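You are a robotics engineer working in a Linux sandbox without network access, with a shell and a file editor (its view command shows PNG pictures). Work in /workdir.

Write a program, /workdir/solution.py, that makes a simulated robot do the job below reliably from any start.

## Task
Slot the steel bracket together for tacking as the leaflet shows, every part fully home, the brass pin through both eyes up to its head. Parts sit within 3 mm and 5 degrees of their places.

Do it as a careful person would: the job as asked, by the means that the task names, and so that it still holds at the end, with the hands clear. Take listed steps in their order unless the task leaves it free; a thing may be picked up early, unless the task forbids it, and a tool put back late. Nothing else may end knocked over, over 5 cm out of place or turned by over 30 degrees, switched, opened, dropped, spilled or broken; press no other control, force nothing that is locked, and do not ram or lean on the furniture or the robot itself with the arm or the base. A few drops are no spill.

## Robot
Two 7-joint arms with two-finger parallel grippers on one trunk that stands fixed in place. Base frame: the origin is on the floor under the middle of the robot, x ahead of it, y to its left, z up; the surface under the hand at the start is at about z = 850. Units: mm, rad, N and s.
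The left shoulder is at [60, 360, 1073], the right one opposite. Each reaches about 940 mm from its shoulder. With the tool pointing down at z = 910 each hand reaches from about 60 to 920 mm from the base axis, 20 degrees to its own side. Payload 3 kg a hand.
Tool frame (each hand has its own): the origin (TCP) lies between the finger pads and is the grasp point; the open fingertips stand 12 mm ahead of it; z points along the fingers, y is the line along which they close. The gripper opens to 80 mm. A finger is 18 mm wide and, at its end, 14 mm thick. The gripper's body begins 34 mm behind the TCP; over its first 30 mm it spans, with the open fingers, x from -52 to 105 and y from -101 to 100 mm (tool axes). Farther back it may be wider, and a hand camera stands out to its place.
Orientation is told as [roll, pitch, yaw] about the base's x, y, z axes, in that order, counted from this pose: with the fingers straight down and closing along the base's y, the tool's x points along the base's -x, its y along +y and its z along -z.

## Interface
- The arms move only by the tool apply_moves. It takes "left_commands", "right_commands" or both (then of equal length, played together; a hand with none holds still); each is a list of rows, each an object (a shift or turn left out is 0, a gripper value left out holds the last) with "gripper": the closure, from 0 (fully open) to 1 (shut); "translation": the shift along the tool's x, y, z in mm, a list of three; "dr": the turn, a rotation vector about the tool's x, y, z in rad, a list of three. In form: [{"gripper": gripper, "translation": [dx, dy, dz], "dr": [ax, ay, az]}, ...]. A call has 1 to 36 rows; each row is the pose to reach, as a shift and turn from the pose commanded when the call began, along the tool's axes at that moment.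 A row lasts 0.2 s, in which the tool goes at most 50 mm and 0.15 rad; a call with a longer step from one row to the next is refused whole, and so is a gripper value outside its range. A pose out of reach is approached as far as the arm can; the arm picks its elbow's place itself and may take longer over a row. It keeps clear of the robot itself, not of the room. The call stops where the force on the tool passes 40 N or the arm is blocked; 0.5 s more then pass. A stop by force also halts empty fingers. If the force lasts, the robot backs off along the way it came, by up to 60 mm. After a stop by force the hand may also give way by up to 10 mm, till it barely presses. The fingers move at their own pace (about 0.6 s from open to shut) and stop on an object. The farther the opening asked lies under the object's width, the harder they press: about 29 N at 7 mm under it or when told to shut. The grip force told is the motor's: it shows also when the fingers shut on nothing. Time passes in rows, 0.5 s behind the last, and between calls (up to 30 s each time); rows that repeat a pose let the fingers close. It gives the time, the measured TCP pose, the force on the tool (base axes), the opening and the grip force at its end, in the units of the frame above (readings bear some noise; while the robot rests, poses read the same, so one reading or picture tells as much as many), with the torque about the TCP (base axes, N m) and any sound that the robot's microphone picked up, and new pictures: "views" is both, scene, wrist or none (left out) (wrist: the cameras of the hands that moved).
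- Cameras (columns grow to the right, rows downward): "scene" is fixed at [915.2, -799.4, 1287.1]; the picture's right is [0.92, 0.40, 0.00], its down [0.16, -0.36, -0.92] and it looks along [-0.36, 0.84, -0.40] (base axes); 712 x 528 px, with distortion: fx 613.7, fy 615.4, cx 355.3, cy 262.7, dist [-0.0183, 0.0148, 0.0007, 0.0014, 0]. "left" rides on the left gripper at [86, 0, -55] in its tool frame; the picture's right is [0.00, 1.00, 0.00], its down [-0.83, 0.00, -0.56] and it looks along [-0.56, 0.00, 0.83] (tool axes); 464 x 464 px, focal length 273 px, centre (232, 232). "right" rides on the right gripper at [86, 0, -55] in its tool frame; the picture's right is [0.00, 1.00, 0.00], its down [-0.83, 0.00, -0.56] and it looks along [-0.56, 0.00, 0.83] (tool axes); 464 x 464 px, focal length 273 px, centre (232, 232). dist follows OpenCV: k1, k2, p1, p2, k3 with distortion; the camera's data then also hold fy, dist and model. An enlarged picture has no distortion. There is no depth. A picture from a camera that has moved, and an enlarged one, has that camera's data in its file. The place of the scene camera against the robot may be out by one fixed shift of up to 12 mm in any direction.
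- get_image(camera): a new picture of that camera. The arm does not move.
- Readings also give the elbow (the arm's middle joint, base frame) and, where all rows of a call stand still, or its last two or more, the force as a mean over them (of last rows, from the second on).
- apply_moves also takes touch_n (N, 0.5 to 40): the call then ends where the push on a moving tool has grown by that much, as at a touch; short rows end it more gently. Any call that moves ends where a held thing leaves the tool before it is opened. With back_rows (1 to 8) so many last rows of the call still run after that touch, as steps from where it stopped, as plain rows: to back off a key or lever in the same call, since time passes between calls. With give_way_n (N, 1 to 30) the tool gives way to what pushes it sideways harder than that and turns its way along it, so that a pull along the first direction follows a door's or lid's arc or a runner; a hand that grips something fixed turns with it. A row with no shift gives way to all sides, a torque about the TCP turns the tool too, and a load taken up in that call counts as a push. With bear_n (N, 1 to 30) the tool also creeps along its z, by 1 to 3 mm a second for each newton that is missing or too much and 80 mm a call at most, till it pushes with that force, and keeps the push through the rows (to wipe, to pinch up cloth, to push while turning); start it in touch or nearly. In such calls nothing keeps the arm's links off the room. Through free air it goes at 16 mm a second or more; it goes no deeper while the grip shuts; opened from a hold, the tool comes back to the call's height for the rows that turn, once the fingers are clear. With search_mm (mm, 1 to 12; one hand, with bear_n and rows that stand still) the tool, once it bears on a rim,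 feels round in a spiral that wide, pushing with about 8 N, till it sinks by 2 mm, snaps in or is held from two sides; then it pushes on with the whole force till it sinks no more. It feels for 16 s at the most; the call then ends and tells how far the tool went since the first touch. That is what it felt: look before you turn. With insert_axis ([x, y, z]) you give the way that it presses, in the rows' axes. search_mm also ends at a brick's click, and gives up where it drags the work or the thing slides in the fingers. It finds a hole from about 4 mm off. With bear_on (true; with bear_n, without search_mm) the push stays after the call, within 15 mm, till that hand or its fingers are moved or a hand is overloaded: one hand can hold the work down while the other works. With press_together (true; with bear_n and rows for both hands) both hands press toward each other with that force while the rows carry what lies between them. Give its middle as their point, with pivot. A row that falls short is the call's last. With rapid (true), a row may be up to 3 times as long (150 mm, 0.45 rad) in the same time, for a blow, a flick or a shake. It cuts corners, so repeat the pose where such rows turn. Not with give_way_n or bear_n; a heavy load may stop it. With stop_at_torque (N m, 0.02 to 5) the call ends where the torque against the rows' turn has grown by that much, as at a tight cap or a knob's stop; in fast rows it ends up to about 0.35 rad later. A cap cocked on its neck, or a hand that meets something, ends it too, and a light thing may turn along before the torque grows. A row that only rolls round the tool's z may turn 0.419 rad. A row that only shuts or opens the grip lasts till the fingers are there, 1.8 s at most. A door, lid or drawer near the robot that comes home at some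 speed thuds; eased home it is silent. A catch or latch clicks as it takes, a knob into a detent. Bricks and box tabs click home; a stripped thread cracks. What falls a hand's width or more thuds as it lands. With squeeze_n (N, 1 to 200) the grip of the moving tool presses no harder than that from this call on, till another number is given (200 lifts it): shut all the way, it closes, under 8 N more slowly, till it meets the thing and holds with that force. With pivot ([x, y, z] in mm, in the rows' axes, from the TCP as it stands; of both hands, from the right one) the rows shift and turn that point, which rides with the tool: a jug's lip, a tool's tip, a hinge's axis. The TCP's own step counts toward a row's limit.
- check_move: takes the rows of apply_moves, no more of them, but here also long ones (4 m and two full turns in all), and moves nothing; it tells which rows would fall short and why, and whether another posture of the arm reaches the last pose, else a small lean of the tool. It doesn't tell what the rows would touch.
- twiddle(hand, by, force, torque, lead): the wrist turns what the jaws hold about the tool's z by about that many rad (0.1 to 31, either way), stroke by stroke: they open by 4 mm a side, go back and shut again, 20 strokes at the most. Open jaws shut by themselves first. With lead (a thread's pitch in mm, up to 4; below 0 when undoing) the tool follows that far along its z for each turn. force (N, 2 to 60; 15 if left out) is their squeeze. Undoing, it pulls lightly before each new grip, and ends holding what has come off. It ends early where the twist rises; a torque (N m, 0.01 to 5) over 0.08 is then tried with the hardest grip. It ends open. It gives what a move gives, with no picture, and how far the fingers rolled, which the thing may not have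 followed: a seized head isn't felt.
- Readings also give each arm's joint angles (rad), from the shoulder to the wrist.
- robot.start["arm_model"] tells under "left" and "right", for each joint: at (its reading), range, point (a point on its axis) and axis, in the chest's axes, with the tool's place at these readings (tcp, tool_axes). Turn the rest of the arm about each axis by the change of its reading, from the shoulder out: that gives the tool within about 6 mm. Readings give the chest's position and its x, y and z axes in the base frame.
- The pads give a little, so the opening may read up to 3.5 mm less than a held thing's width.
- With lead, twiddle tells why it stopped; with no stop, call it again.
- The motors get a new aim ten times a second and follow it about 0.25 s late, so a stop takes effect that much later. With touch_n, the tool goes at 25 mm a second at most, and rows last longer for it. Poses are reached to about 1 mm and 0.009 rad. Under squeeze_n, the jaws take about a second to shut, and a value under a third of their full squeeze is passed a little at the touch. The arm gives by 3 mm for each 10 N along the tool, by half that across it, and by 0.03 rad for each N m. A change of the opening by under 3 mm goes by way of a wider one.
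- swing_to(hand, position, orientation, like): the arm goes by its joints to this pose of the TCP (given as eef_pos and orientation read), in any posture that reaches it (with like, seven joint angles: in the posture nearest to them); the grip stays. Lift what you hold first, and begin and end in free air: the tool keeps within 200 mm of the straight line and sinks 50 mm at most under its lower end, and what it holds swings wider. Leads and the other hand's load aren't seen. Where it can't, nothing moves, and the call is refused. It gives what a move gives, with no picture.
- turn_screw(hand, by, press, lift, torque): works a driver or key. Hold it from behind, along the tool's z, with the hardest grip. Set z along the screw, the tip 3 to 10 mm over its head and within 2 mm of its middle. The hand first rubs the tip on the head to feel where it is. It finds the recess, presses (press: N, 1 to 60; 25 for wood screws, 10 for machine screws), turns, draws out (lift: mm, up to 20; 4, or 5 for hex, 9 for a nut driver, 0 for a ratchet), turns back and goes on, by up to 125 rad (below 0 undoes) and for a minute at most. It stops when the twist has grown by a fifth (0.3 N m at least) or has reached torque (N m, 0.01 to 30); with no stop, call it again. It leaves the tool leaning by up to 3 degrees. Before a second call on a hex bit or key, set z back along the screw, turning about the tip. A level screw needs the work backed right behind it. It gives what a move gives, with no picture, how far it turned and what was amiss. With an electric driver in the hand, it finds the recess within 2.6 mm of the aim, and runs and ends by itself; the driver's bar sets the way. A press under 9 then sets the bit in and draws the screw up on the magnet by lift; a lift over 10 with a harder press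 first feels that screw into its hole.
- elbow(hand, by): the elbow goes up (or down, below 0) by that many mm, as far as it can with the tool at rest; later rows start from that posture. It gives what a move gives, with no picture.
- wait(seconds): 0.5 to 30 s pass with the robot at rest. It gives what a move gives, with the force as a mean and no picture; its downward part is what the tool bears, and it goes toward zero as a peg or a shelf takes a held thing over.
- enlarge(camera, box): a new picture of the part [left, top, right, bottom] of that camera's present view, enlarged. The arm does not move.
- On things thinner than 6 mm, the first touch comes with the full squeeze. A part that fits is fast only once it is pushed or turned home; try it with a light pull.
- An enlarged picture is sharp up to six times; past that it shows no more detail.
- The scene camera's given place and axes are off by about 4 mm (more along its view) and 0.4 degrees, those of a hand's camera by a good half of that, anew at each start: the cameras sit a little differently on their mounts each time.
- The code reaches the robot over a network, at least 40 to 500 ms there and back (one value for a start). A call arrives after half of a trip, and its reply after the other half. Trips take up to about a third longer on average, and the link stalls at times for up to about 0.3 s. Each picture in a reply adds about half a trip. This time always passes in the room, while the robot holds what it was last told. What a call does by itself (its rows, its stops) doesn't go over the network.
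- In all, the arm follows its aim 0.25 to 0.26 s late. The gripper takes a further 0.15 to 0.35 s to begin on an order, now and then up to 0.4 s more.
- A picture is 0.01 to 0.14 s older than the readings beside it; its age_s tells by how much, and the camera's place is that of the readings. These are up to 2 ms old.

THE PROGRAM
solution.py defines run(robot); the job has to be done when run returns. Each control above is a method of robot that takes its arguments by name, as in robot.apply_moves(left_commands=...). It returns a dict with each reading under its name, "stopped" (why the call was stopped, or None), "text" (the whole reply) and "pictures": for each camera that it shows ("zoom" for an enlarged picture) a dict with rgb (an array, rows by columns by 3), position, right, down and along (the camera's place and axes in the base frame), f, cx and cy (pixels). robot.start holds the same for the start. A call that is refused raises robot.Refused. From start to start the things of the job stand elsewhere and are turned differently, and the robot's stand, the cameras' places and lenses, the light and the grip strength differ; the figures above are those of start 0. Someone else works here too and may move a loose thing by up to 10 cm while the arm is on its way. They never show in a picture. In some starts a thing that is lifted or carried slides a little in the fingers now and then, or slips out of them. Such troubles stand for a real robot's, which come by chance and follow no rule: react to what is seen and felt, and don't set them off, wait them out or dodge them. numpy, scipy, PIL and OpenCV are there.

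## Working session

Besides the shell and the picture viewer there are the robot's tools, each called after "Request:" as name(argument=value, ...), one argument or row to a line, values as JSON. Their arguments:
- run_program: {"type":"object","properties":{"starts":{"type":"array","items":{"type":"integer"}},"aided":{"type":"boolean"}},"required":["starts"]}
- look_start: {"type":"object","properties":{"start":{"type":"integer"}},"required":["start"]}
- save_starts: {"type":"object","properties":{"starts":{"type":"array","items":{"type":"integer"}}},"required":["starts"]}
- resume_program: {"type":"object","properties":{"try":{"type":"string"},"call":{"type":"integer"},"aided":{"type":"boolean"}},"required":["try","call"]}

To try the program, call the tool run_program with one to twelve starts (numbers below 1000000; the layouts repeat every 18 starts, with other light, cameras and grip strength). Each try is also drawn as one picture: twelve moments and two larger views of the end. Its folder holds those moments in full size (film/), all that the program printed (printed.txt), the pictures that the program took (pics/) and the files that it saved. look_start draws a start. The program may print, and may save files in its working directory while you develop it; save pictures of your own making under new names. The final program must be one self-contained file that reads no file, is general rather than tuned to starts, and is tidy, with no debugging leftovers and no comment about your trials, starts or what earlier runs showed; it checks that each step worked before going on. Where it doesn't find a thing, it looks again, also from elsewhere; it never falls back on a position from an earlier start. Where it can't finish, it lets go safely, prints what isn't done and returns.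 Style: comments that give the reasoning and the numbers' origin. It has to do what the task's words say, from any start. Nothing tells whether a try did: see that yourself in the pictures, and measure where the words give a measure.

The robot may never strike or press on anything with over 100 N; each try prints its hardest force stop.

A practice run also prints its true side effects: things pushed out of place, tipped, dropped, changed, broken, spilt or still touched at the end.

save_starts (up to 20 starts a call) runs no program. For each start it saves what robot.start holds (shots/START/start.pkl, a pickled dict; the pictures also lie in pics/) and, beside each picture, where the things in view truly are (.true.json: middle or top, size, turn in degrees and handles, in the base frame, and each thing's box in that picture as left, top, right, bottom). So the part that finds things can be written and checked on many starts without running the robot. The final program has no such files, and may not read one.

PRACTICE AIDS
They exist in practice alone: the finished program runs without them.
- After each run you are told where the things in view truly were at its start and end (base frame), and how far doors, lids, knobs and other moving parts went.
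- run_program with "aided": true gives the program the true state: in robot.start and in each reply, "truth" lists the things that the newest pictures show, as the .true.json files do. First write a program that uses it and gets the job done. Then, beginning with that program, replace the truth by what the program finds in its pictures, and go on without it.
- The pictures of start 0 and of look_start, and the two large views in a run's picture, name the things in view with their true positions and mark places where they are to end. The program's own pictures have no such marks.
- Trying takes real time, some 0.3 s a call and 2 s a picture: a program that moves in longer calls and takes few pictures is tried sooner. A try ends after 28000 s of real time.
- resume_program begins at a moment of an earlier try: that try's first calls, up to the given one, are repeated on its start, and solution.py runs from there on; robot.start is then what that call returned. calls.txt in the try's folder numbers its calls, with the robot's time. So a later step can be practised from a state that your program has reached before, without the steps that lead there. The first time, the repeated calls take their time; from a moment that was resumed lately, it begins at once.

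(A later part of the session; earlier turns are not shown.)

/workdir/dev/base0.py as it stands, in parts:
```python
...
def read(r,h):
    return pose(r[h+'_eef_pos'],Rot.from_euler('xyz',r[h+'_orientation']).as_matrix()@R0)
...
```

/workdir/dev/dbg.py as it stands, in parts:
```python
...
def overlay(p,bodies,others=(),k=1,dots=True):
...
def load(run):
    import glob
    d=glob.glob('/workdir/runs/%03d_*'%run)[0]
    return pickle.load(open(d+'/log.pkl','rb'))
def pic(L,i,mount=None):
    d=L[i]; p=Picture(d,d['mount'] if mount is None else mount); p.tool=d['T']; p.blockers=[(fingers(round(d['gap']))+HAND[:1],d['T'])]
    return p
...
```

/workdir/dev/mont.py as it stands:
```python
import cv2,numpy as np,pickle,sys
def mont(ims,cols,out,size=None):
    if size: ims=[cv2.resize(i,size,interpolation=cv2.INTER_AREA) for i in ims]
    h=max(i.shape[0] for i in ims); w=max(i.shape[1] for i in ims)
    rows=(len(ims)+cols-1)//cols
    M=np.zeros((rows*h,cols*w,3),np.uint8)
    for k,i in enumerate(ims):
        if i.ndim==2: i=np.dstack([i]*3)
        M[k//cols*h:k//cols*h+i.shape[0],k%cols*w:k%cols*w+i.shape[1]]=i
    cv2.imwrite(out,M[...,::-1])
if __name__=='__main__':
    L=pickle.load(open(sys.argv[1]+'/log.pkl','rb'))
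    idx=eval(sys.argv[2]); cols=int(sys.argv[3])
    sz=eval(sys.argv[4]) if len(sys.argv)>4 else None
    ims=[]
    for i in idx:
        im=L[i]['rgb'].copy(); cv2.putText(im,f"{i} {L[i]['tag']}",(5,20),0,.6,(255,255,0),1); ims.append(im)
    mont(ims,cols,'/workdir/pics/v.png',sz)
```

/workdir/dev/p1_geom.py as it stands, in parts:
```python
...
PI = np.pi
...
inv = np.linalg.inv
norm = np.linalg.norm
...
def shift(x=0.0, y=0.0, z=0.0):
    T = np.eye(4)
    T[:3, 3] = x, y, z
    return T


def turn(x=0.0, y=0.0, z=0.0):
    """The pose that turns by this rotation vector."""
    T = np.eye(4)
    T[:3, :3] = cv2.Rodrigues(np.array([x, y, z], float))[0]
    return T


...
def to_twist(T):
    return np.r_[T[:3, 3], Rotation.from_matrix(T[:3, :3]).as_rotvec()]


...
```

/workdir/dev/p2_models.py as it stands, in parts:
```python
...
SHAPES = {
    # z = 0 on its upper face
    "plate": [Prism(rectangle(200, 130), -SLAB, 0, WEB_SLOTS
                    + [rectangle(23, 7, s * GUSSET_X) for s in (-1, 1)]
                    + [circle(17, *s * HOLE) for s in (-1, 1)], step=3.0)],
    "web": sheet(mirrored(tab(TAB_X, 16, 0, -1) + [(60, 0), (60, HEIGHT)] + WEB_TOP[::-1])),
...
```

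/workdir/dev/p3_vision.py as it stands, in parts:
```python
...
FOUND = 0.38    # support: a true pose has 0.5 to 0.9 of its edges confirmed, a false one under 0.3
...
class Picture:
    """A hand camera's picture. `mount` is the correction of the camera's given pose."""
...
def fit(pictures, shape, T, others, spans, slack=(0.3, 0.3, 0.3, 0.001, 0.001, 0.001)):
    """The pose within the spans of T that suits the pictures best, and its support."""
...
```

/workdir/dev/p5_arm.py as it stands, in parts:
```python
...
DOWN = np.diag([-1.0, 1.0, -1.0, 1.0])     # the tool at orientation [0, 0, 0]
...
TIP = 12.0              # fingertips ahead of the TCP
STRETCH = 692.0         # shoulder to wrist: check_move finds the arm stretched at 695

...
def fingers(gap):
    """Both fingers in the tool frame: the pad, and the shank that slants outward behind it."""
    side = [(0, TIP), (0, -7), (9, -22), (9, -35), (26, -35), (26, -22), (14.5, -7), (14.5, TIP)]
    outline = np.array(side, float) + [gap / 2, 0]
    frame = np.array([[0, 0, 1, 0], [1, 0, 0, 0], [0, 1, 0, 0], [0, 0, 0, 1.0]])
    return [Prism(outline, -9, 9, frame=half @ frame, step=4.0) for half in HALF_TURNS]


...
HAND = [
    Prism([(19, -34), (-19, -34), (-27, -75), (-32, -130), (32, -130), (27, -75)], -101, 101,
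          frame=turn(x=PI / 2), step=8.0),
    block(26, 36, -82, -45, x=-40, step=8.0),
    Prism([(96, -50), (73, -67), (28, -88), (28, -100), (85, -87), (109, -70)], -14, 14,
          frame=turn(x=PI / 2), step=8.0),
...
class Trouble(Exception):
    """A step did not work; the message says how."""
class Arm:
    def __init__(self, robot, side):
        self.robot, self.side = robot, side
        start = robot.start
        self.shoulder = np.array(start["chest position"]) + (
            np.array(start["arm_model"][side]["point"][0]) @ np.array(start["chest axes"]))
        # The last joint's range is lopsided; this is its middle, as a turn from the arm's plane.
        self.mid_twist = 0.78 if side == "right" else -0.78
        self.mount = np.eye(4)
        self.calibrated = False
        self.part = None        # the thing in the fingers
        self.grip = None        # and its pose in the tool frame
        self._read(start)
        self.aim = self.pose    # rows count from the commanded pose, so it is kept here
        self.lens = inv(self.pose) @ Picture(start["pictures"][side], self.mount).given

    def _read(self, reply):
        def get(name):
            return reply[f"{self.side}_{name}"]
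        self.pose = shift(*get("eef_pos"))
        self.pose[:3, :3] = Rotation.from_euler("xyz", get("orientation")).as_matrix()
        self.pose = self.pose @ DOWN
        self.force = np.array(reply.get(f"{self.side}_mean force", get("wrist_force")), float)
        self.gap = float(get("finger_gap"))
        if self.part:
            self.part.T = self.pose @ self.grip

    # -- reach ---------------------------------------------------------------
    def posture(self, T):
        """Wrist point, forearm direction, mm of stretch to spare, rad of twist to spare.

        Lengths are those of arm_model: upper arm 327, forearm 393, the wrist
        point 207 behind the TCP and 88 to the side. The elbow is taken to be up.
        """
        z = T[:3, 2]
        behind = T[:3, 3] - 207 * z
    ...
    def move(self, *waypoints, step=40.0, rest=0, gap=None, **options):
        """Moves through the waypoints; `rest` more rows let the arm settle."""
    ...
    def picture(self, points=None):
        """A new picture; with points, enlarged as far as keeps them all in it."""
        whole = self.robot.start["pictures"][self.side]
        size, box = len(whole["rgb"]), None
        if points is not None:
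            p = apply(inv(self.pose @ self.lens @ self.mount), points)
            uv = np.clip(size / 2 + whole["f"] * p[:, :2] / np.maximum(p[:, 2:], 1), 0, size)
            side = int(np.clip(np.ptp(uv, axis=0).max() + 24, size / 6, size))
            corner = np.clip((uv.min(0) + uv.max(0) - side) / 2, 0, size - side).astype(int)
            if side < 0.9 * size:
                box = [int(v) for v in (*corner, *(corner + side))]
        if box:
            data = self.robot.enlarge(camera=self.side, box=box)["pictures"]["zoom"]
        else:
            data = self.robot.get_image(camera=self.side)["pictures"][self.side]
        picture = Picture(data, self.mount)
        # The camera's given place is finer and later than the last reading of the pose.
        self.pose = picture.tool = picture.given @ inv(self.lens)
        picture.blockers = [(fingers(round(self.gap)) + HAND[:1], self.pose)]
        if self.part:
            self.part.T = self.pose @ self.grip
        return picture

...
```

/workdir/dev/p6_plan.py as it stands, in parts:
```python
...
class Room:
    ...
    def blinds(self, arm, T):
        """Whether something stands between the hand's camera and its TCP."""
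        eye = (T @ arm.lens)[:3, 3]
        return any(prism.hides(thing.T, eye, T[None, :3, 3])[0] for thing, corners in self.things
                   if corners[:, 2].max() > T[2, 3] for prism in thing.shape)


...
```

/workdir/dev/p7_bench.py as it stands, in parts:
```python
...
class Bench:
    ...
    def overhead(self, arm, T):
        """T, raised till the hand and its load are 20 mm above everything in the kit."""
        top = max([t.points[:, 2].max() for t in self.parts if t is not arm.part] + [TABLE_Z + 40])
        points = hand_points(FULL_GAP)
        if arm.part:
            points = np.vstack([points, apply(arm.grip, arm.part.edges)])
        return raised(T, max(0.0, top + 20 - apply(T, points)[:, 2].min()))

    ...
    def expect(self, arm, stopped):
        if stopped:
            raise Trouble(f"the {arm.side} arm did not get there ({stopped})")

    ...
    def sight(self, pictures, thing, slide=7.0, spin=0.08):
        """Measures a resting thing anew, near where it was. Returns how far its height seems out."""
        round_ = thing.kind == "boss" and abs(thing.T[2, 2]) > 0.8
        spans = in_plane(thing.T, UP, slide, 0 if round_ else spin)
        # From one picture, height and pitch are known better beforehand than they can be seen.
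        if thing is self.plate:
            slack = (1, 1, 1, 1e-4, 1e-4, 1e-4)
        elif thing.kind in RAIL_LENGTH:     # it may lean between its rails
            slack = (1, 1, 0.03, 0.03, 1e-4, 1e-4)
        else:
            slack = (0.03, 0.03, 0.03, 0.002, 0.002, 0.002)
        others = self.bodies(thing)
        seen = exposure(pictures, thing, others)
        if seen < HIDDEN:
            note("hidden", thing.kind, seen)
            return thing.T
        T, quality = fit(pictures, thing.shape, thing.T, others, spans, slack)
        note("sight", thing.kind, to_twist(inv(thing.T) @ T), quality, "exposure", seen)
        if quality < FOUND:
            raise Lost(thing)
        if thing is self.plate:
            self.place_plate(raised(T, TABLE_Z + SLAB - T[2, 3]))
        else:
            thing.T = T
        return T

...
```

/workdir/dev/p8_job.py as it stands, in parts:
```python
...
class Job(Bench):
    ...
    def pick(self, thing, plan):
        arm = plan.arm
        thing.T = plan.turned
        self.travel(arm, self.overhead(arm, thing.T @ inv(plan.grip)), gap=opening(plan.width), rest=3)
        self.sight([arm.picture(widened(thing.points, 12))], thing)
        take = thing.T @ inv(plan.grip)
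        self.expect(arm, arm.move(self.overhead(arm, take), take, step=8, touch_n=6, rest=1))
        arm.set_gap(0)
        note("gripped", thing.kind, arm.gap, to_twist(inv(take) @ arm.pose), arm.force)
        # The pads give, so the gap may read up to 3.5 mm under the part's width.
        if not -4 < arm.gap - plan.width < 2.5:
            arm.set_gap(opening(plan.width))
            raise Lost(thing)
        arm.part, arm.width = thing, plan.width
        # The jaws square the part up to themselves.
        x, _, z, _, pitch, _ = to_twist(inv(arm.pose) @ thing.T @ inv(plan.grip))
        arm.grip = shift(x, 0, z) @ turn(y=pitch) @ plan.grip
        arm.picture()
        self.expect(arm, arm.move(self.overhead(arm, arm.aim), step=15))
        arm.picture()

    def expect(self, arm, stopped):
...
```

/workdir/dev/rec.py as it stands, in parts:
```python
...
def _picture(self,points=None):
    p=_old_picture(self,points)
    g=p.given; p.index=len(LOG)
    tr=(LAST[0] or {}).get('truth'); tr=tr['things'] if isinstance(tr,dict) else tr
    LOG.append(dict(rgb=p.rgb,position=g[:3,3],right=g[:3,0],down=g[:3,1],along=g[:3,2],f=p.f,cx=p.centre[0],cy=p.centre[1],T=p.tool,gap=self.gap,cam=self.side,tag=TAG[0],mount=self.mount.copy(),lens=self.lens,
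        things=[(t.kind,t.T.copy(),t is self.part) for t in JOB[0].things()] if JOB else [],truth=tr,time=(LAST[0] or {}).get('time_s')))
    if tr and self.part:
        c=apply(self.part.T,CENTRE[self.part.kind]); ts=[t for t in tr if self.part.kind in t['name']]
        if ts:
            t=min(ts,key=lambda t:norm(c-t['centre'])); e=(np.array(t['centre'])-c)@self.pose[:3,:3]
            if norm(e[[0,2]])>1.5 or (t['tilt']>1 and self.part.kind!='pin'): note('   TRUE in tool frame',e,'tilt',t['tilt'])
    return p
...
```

```bash
cd /workdir/dev; cat > b9.py <<'EOF'
from dbg import *
for n in range(0,18):
    s=pickle.load(open(f'/workdir/shots/{n}/start.pkl','rb'))
    out=[]
    for side in ('right','left'):
        pose=shift(*s[side+'_eef_pos']); pose[:3,:3]=Rotation.from_euler('xyz',s[side+'_orientation']).as_matrix(); pose=pose@DOWN
        lens=inv(pose)@Picture(s['pictures'][side],np.eye(4)).given
        out+= [lens[:3,3].round(2), to_twist(lens)[3:].round(4), np.array(s[side+'_orientation'])]
    print(n,*out)
print({k:v for k,v in s['pictures']['right'].items() if k!='rgb'}); print(s['arm_model']['right']['tcp'],s['right_eef_pos'],s['chest position'])
EOF
python3 b9.py; cat ../runs/014_start3/pics/019_*.json | head -c 700
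```

```text
0 [ 85.6  -1.1 -53.7] [-0.468 -0.468  1.519] [0. 0. 0.] [ 86.6  -0.8 -54.5] [-0.468 -0.468  1.519] [0. 0. 0.]
1 [ 84.7  -0.9 -53.8] [-0.467 -0.467  1.522] [0. 0. 0.] [ 86.   -0.9 -54.7] [-0.467 -0.467  1.522] [0. 0. 0.]
2 [ 86.6   0.5 -53.7] [-0.468 -0.467  1.52 ] [0. 0. 0.] [ 85.3   1.1 -54.7] [-0.467 -0.467  1.521] [0. 0. 0.]
3 [ 86.6  -0.5 -53.8] [-0.469 -0.468  1.52 ] [0. 0. 0.] [ 86.4   0.8 -54.7] [-0.469 -0.469  1.52 ] [0. 0. 0.]
4 [ 86.4   0.9 -53.6] [-0.468 -0.466  1.519] [0. 0. 0.] [ 85.2   0.9 -54.5] [-0.468 -0.466  1.519] [0. 0. 0.]
5 [ 86.6   1.2 -53.4] [-0.469 -0.468  1.519] [0. 0. 0.] [ 84.5   0.9 -54.6] [-0.47  -0.468  1.519] [0. 0. 0.]
6 [ 84.5   0.5 -53.7] [-0.469 -0.466  1.518] [0. 0. 0.] [ 84.7  -0.7 -54.7] [-0.47  -0.466  1.518] [0. 0. 0.]
7 [ 85.7  -1.2 -54. ] [-0.469 -0.468  1.519] [0. 0. 0.] [ 86.8  -0.5 -54.9] [-0.469 -0.468  1.519] [0. 0. 0.]
8 [ 86.2  -0.6 -53.9] [-0.468 -0.468  1.522] [0. 0. 0.] [ 86.5   0.2 -54.7] [-0.468 -0.467  1.522] [0. 0. 0.]
9 [ 86.5   0.2 -54.2] [-0.47  -0.468  1.519] [0. 0. 0.] [ 86.3   0.9 -54.7] [-0.47  -0.468  1.519] [0. 0. 0.]
10 [ 85.6  -0.8 -53.7] [-0.466 -0.467  1.52 ] [0. 0. 0.] [ 86.6  -0.2 -54.7] [-0.466 -0.467  1.52 ] [0. 0. 0.]
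11 [ 84.5  -0.9 -53.4] [-0.467 -0.468  1.519] [0. 0. 0.] [ 85.8  -1.3 -54.8] [-0.467 -0.468  1.519] [0. 0. 0.]
12 [ 86.1  -0.6 -52.7] [-0.468 -0.468  1.52 ] [0. 0. 0.] [ 86.   -1.2 -54.8] [-0.468 -0.468  1.52 ] [0. 0. 0.]
13 [ 85.   -1.  -53.7] [-0.468 -0.465  1.52 ] [0. 0. 0.] [ 85.9  -0.9 -54.9] [-0.468 -0.465  1.52 ] [0. 0. 0.]
14 [ 85.3   0.9 -53.8] [-0.469 -0.468  1.519] [0. 0. 0.] [ 84.6   0.4 -54.9] [-0.469 -0.468  1.519] [0. 0. 0.]
15 [ 85.2  -0.9 -53.7] [-0.468 -0.468  1.52 ] [0. 0. 0.] [ 86.1  -0.9 -54.8] [-0.468 -0.467  1.52 ] [0. 0. 0.]
16 [ 85.6   1.5 -54. ] [-0.467 -0.468  1.521] [0. 0. 0.] [ 84.7   0.7 -54.8] [-0.468 -0.468  1.521] [0. 0. 0.]
17 [ 85.5   1.4 -53.8] [-0.467 -0.469  1.519] [0. 0. 0.] [ 84.6   0.3 -54.7] [-0.467 -0.469  1.519] [0. 0. 0.]
{'position': array([ 549.2, -160.6, 1147.7]), 'right': array([-0.   ,  1.   , -0.001]), 'down': array([0.827, 0.001, 0.562]), 'along': array([ 0.562, -0.001, -0.827]), 'f': 273.2, 'cx': 232.0, 'cy': 232.0, 'age_s': 0.031}
[634.9, -161.8, 21.1] [634.7, -162.0, 1093.9] [-0.3, -0.1, 1072.9]
{"position": [583.0, -201.3, 1047.5], "right": [0.9731, 0.2303, 0.0009], "down": [0.1898, -0.8043, 0.563], "along": [0.1304, -0.5477, -0.8265], "f": 412.9, "cx": 231.2, "cy": 282.6, "age_s": 0.031}
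```

```bash
cd /workdir/dev; python3 - <<'EOF'
from dbg import *
R=[]
for n in range(18):
    s=pickle.load(open(f'/workdir/shots/{n}/start.pkl','rb'))
    for side in ('right','left'):
        R.append((inv(DOWN)@Picture(s['pictures'][side],np.eye(4)).given)[:3,:3])
R=np.mean(R,0); print(R, np.arctan2(-R[0,2],R[2,2]))
print((turn(y=-0.597)@turn(z=PI/2))[:3,:3])
EOF
python3 - <<'EOF'
s=open('p5_arm.py').read()
s=s.replace('''STRETCH = 692.0''','''LENS = shift(85.6, 0, -54.7) @ turn(y=-0.597) @ turn(z=PI / 2)     # the camera on the hand, nominally
STRETCH = 692.0''')
s=s.replace('''        self._read(start)
        self.aim = self.pose    # rows count from the commanded pose, so it is kept here
        self.lens = inv(self.pose) @ Picture(start["pictures"][side], self.mount).given
''','''        self.bias = np.zeros(3)
        self._read(start)
        self.aim = self.pose    # rows count from the commanded pose, so it is kept here
        self._align(Picture(start["pictures"][side], self.mount), 1.0)
''')
s=s.replace('''        self.pose = shift(*get("eef_pos"))
''','''        self.pose = shift(*(get("eef_pos") + self.bias))
''')
s=s.replace('''    # -- reach ---''','''    def _align(self, picture, share):
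        """The pose reading is about 1 mm out against the camera's place, which is the finer of the two."""
        tool = picture.given @ inv(LENS)
        change = share * (tool[:3, 3] - self.pose[:3, 3])
        self.bias, self.aim, self.pose = self.bias + change, shift(*change) @ self.aim, tool
        if self.part:
            self.part.T = self.pose @ self.grip

    # -- reach ---''')
s=s.replace('''            data = self.robot.enlarge(camera=self.side, box=box)["pictures"]["zoom"]
        else:
            data = self.robot.get_image(camera=self.side)["pictures"][self.side]
        picture = Picture(data, self.mount)
        # The camera's given place is finer and later than the last reading of the pose.
        self.pose = picture.tool = picture.given @ inv(self.lens)
        picture.blockers = [(fingers(round(self.gap)) + HAND[:1], self.pose)]
        if self.part:
            self.part.T = self.pose @ self.grip
''','''            data = self.robot.enlarge(camera=self.side, box=box)["pictures"]["zoom"]
        else:
            data = self.robot.get_image(camera=self.side)["pictures"][self.side]
        picture = Picture(data, self.mount)
        self._align(picture, 0.5)
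        picture.blockers = [(fingers(round(self.gap)) + HAND[:1], self.pose)]
''')
s=s.replace('self.lens','LENS')
open('p5_arm.py','w').write(s)
s=open('p6_plan.py').read().replace('arm.lens','LENS'); open('p6_plan.py','w').write(s)
s=open('rec.py').read().replace('T=p.tool','T=self.pose').replace('lens=self.lens,','bias=self.bias.copy(),keys=list(LAST[0] or ()),'); open('rec.py','w').write(s)
s=open('p7_bench.py').read()
s=s.replace('''        if quality < FOUND:
            raise Trouble(f"the {part.kind} cannot be made out in the fingers")
''','')
open('p7_bench.py','w').write(s)
s=open('p8_job.py').read()
s=s.replace('''        arm.picture()
        self.expect(arm, arm.move(self.overhead(arm, arm.aim), step=15))
        arm.picture()
''','''        self.expect(arm, arm.move(self.overhead(arm, arm.aim), step=15))
''')
open('p8_job.py','w').write(s)
EOF
cat > b10.py <<'EOF'
from dbg import *
L=pickle.load(open('/workdir/runs/014_start3/log.pkl','rb'))
p=pic(L,135); th=L[135]['things']; T=[T for k,T,h in th if k=='pin'][0]
F,q=fit([p],SHAPES['pin'],T,[],(5,5,0,0,0,.08),(.03,.03,.03,.002,.002,.002)); print(to_twist(inv(T)@F),q)
ims=[overlay(p,[(SHAPES['pin'],F)],k=1.5)]
f=p.field; ims.append(cv2.resize((np.clip(norm(f,axis=2),0,1)*255).astype(np.uint8),None,fx=1.5,fy=1.5))
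r=p.image; ims.append(cv2.resize(np.clip((r[...,0]+r[...,1])/2-r[...,2],0,127).astype(np.uint8)*2,None,fx=1.5,fy=1.5))
mont(ims,3,'/workdir/pics/v.png',(600,600))
EOF
python3 b10.py
```

```text
[[-0.    -0.827 -0.562]
 [ 1.    -0.     0.   ]
 [-0.    -0.562  0.827]] 0.5971813045426925
[[ 0.    -0.827 -0.562]
 [ 1.     0.     0.   ]
 [ 0.    -0.562  0.827]]
[ 0.454  0.915 -0.001  0.     0.    -0.004] 0.3399724910813756
```

View /workdir/pics/v.png

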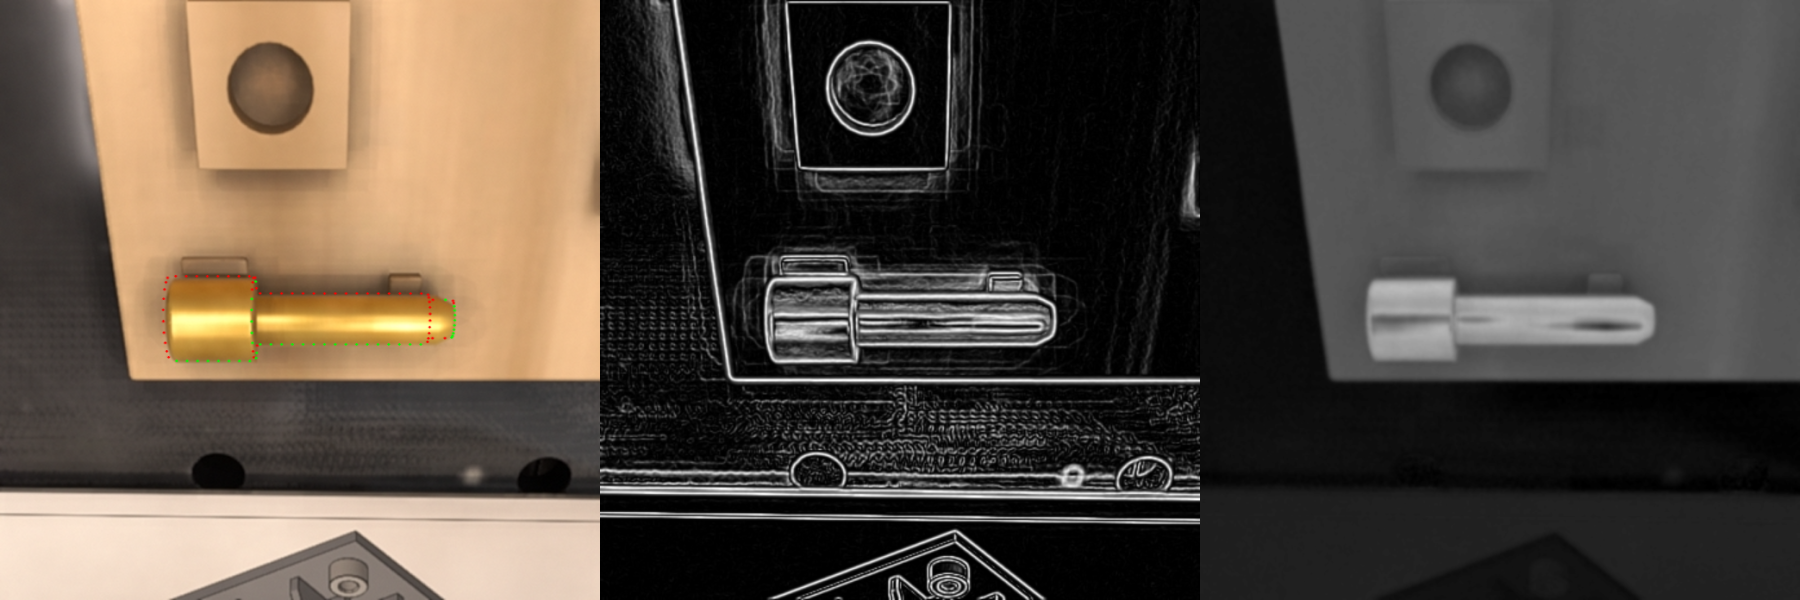

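```bash
cd /workdir; ls dev; wc -l dev/p*.py dev/aid.py dev/rec.py; cat dev/mk.sh; cat dev/p1_geom.py dev/p2_models.py
```

```text
a1.py
a10.py
a11.py
a12.py
a2.py
a3.py
a4.py
a5.py
a6.py
a7.py
a8.py
a9.py
aid.py
b1.py
b10.py
b2.py
b3.py
b4.py
b5.py
b6.py
b7.py
b8.py
b9.py
base0.py
dbg.py
e1.py
e2.py
e3.py
e4.py
e5.py
e6.py
e7.py
e8.py
fit0.py
fit6.pkl
m6.pkl
mk.sh
mont.py
p1_geom.py
p2_models.py
p3_vision.py
p5_arm.py
p6_plan.py
p7_bench.py
p8_job.py
rec.py
x1.py
  177 dev/p1_geom.py
  121 dev/p2_models.py
  227 dev/p3_vision.py
  210 dev/p5_arm.py
  168 dev/p6_plan.py
  160 dev/p7_bench.py
  299 dev/p8_job.py
   36 dev/aid.py
   34 dev/rec.py
 1432 total
cd /workdir/dev; cat p[0-9]_*.py rec.py "$@" > ../solution.py; python3 -m py_compile ../solution.py
import collections
import functools
import itertools

import cv2
import numpy as np
from scipy.optimize import least_squares
from scipy.spatial.transform import Rotation

# ---------------------------------------------------------------------------
# Poses: 4 x 4 matrices, mm and rad.
# ---------------------------------------------------------------------------
PI = np.pi
UP = np.array([0.0, 0.0, 1.0])
inv = np.linalg.inv
norm = np.linalg.norm


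def unit(v):
    return np.asarray(v, float) / max(norm(v), 1e-9)


def wrap(angle, period=2 * PI):
    return (angle + period / 2) % period - period / 2


def shift(x=0.0, y=0.0, z=0.0):
    T = np.eye(4)
    T[:3, 3] = x, y, z
    return T


def turn(x=0.0, y=0.0, z=0.0):
    """The pose that turns by this rotation vector."""
    T = np.eye(4)
    T[:3, :3] = cv2.Rodrigues(np.array([x, y, z], float))[0]
    return T


def flat(x, y, z, yaw=0.0):
    return shift(x, y, z) @ turn(z=yaw)


def from_twist(v):
    T = turn(*v[3:])
    T[:3, 3] = v[:3]
    return T


def to_twist(T):
    return np.r_[T[:3, 3], Rotation.from_matrix(T[:3, :3]).as_rotvec()]


def apply(T, points):
    return np.asarray(points, float) @ T[:3, :3].T + T[:3, 3]


def heading(T):
    return np.arctan2(T[1, 0], T[0, 0])


def level(angle):
    return np.array([np.cos(angle), np.sin(angle), 0.0])


def widened(points, margin):
    """The corners of the points' box, grown by the margin."""
    return np.array(list(itertools.product(*zip(points.min(0) - margin, points.max(0) + margin))))


def raised(T, height):
    return shift(z=height) @ T


# ---------------------------------------------------------------------------
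# Solids. Everything is built from prisms, which serve both to predict the
# edges in a picture and to measure the room that the hand has.
# ---------------------------------------------------------------------------
def rectangle(w, h, x=0.0, y=0.0):
    return np.array([[-w, -h], [w, -h], [w, h], [-w, h]]) / 2 + [x, y]


def circle(diameter, x=0.0, y=0.0, n=24):
    a = np.arange(n) * 2 * PI / n
    # The polygon straddles the circle, so that it is not too small on average.
    return np.c_[np.cos(a), np.sin(a)] * diameter / 2 * (1 + (PI / n) ** 2 / 3) + [x, y]


def mirrored(half):
    """A whole outline from its right half, listed from the bottom up."""
    half = np.array(half, float)
    return np.vstack([half, half[::-1] * [-1, 1]])


class Prism:
    """An anticlockwise outline with holes, drawn out along z of its own frame."""

    def __init__(self, outline, low, high, holes=(), frame=None, step=2.5, across=None):
        self.frame = np.eye(4) if frame is None else frame
        self.low, self.high = low, high
        rings = [np.array(outline, float)] + [np.array(h, float)[::-1] for h in holes]
        self.a = np.vstack(rings)
        self.b = np.vstack([np.roll(r, -1, 0) for r in rings])
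        corner, other = np.r_[self.a.min(0), low], np.r_[self.a.max(0), high]
        self.middle, self.half = (corner + other) / 2, (other - corner) / 2
        self.edges = self._edge_samples(rings, step, across or step)

    def _edge_samples(self, rings, step, across):
        """Rows of point, tangent, the two faces' normals and 1 for a real crease."""
        rows = []
        for ring in rings:
            sides = np.roll(ring, -1, 0) - ring
            tangents = np.c_[sides / norm(sides, axis=1)[:, None], np.zeros(len(ring))]
            normals = np.cross(tangents, UP)
            for i, (corner, side) in enumerate(zip(ring, sides)):
                count = max(1, round(norm(side) / step))
                for s in (np.arange(count) + 0.5) / count:
                    for z, cap in ((self.low, -UP), (self.high, UP)):
                        rows.append([*(corner + s * side), z, *tangents[i], *cap, *normals[i], 1])
                count = max(1, round((self.high - self.low) / across))
                crease = normals[i] @ normals[i - 1] < 0.85
                for s in (np.arange(count) + 0.5) / count:
                    z = self.low + s * (self.high - self.low)
                    rows.append([*corner, z, *UP, *normals[i - 1], *normals[i], crease])
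        rows = np.array(rows)
        for k in (0, 3, 6, 9):
            rows[:, k:k + 3] = rows[:, k:k + 3] @ self.frame[:3, :3].T
        rows[:, :3] += self.frame[:3, 3]
        return rows

    def _inside(self, xy):
        a, b, y = self.a, self.b, xy[:, 1:]
        across = a[:, 0] + (y - a[:, 1]) * (b[:, 0] - a[:, 0]) / (b[:, 1] - a[:, 1] + 1e-12)
        return (((a[:, 1] > y) != (b[:, 1] > y)) & (xy[:, :1] < across)).sum(1) % 2 == 1

    def hides(self, T, eye, points):
        """Which points lie behind this prism (its body at T) as seen from the eye."""
        back = inv(T @ self.frame)
        eye = apply(back, eye)
        ray = apply(back, points) - eye + 1e-9
        t0, t1 = (self.middle - self.half - eye) / ray, (self.middle + self.half - eye) / ray
        enter = np.maximum(np.minimum(t0, t1).max(1), 0)
        leave = np.minimum(np.maximum(t0, t1).min(1), 1)
        hidden = enter < leave
        k = np.flatnonzero(hidden)
        if len(k):
            # Within the bounding box the ray is a segment in the outline's plane.
            p = eye[:2] + ray[k, :2] * enter[k, None]
            d = ray[k, :2] * (leave - enter)[k, None]
            e, w = self.b - self.a, self.a - p[:, None]
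            den = d[:, :1] * e[:, 1] - d[:, 1:] * e[:, 0] + 1e-12
            s = (w[..., 0] * e[:, 1] - w[..., 1] * e[:, 0]) / den
            u = (w[..., 0] * d[:, 1:] - w[..., 1] * d[:, :1]) / den
            crosses = ((s > 0) & (s < 1) & (u >= 0) & (u <= 1)).any(1)
            hidden[k] = crosses | self._inside(p + d / 2)
        return hidden

    def distance(self, T, points, limit):
        """Signed distances of points from this prism, exact where under the limit."""
        p = apply(inv(T @ self.frame), points)
        outside = np.abs(p - self.middle) - self.half
        result = outside.max(1)
        k = np.flatnonzero(result < limit)
        if len(k):
            e, w = self.b - self.a, p[k, None, :2] - self.a
            s = np.clip((w * e).sum(2) / (e * e).sum(1), 0, 1)
            d = np.sqrt(((w - s[..., None] * e) ** 2).sum(2).min(1))
            d = np.where(self._inside(p[k, :2]), -d, d)
            h = outside[k, 2]
            result[k] = np.where((d > 0) & (h > 0), np.hypot(d, h), np.maximum(d, h))
        return result


def block(sx, sy, low, high, x=0.0, y=0.0, step=2.5):
    return Prism(rectangle(sx, sy, x, y), low, high, step=step)


# ---------------------------------------------------------------------------
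# The kit. Sizes are in mm, measured in enlarged pictures of the parts; the
# places are those of the leaflet's view from above. Each slot and hole is 1 mm
# larger than what goes into it.
# ---------------------------------------------------------------------------
TABLE_Z = 850.0
SHEET = 6.0     # webs, ribs, gussets and lugs
SLAB = 8.0      # foot plate and deck
TAB = 7.5       # how far tabs and the boss's spigot stand out
LEAD = 1.5      # chamfer on tabs and notches, in the sheet's plane only
HEIGHT = 50.0   # webs and ribs, without tabs
EYE = 24.0      # the lugs' eyes above the deck
RIB_X, WEB_Y, TAB_X, GUSSET_X, LUG_X = 44.0, 18.0, 22.0, 66.0, 16.0
HOLE = np.array([78.0, 42.0])


def tab(x, width, z, out):
    """Outline of a tab on the edge at z, pointing up (1) or down (-1), left to right."""
    left, right, end = x - width / 2, x + width / 2, z + out * TAB
    return [(left, z), (left, end - out * LEAD), (left + LEAD, end),
            (right - LEAD, end), (right, end - out * LEAD), (right, z)]


def notch(x, z, inward):
    """Outline of a halving notch, left to right."""
    left, right, end = x - 3.5, x + 3.5, z + inward * HEIGHT / 2
    return [(left - LEAD, z), (left, z + inward * LEAD), (left, end),
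            (right, end), (right, z + inward * LEAD), (right + LEAD, z)]


def sheet(outline, holes=()):
    """An upright part: x along it, y across it, z up from the edge that it stands on."""
    return [Prism(outline, -SHEET / 2, SHEET / 2, holes, turn(x=PI / 2), step=2.0, across=1.0)]


WEB_SLOTS = [rectangle(17, 7, sx * TAB_X, sy * WEB_Y) for sx in (-1, 1) for sy in (-1, 1)]
WEB_TOP = notch(0, HEIGHT, -1)[3:] + tab(TAB_X, 16, HEIGHT, 1) + notch(RIB_X, HEIGHT, -1)
LUG_TOP = [(20 * np.cos(a), EYE + 20 * np.sin(a)) for a in np.linspace(0, PI, 17)]
ALONG_X = turn(y=PI / 2)
SHAPES = {
    # z = 0 on its upper face
    "plate": [Prism(rectangle(200, 130), -SLAB, 0, WEB_SLOTS
                    + [rectangle(23, 7, s * GUSSET_X) for s in (-1, 1)]
                    + [circle(17, *s * HOLE) for s in (-1, 1)], step=3.0)],
    "web": sheet(mirrored(tab(TAB_X, 16, 0, -1) + [(60, 0), (60, HEIGHT)] + WEB_TOP[::-1])),
    "rib": sheet(mirrored(notch(WEB_Y, 0, 1) + [(52, 0), (52, 10), (28, HEIGHT)])),
    # x = 0 in the middle of its tab, the toe toward +x
    "gusset": sheet([(-19, 0)] + tab(0, 22, 0, -1) + [(21, 0), (21, 17.6), (-5, 44), (-19, 44)]),
    "lug": sheet([(-20, 0)] + tab(0, 20, 0, -1) + [(20, 0)] + LUG_TOP, [circle(13, 0, EYE)]),
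    # z = 0 on its lower face
    "deck": [Prism(rectangle(124, 56), 0, SLAB,
                   WEB_SLOTS + [rectangle(7, 21, s * LUG_X) for s in (-1, 1)])],
    # z = 0 at the shoulder, the spigot below
    "boss": [Prism(circle(24), 0, 13.5, [circle(11, n=16)]), Prism(circle(16, n=16), -TAB, 0)],
    # x = 0 at the shoulder, the shank along +x
    "pin": [Prism(circle(20), -20, 0, frame=ALONG_X), Prism(circle(12), 0, 41, frame=ALONG_X),
            Prism(circle(9), 41, 47, frame=ALONG_X)],
}

# The rack has z = 0 on its board. A row of long parts and a row of short ones
# stand between wooden rails, 45 mm apart.
BOARD = 12.0
LONG_X, SHORT_X, FIRST_Y, PITCH = -45.0, 80.0, -145.0, 45.0
RACKED = (
    [("web", shift(LONG_X, FIRST_Y + PITCH * i, TAB)) for i in (0, 1)]
    + [("rib", shift(LONG_X, FIRST_Y + PITCH * i, 0)) for i in (2, 3, 4)]
    + [("gusset", shift(SHORT_X, FIRST_Y + PITCH * i, TAB)) for i in (0, 1)]
    + [("lug", shift(SHORT_X, FIRST_Y + PITCH * i, TAB)) for i in (2, 3)]
    + [("deck", shift(LONG_X, 105, 10)), ("pin", flat(86, 147, 10, PI))])
RAIL_LENGTH = {"web": 100, "rib": 90, "gusset": 36, "lug": 36}
SHAPES["rack"] = (
    [block(240, 340, -BOARD, 0, step=5.0)]
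    + [block(RAIL_LENGTH[kind], 5, 0, 12, T[0, 3], T[1, 3] + side * 6, step=5.0)
       for kind, T in RACKED if kind in RAIL_LENGTH for side in (-1, 1)]
    + [Prism(rectangle(32, 32, SHORT_X, y), 0, 8, [circle(18, SHORT_X, y)]) for y in (37, 93)])
# The leaflet is an A3 sheet that leans back by 27 degrees; its frame is in the middle of
# its foot line, with y toward its back.
LEAFLET_FACE = turn(x=PI / 2 - 0.47)
SHAPES["leaflet"] = [Prism(rectangle(420, 297, 0, 148.5), -2, 0, frame=LEAFLET_FACE, step=8.0)]
# The bare table round the rack, as least and greatest x and y in the rack's frame. Beyond
# its x stand the bench's own clamp and work, up to 195 mm high; the hands keep out of there.
TABLE = (-130.0, 425.0, -450.0, 180.0)
SHAPES["fixtures"] = [block(300, 260, -BOARD, 195 - BOARD, TABLE[1] + 150, -130, step=15.0)]

# The leaflet's steps: each kind of part with its seats in the plate's frame. The
# bracket looks the same after half a turn, so the pin may go in from either end.
HALF_TURNS = [turn(), turn(z=PI)]
SEATS = {
    "web": [half @ shift(y=WEB_Y) for half in HALF_TURNS],
    "rib": [flat(x, 0, 0, PI / 2) for x in (0, RIB_X, -RIB_X)],
    "gusset": [half @ shift(GUSSET_X) for half in HALF_TURNS],
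    "boss": [half @ shift(*HOLE) for half in HALF_TURNS],
    "deck": [shift(z=HEIGHT)],
    "lug": [flat(x, 0, HEIGHT + SLAB, PI / 2) for x in (LUG_X, -LUG_X)],
    "pin": [half @ shift(-LUG_X - SHEET / 2, 0, HEIGHT + SLAB + EYE) for half in HALF_TURNS],
}
COUNT = {"web": 2, "rib": 3, "gusset": 2, "boss": 2, "deck": 1, "lug": 2, "pin": 1}
# The turns after which a part fits its seat again.
SYMMETRIES = {kind: HALF_TURNS for kind in ("web", "rib", "deck", "lug")}
SYMMETRIES.update(gusset=[turn()], pin=[turn()], boss=[turn(z=k * PI / 12) for k in range(24)])


class Thing:
    def __init__(self, kind, T):
        self.kind, self.shape, self.T = kind, SHAPES[kind], T
        self.seat = None        # one of SEATS, once it is home
        self.edges = np.vstack([prism.edges[:, :3] for prism in self.shape])

    @property
    def body(self):
        return self.shape, self.T

    @property
    def points(self):
        return apply(self.T, self.edges)

    @property
    def place(self):
        return self.T[:3, 3]
```

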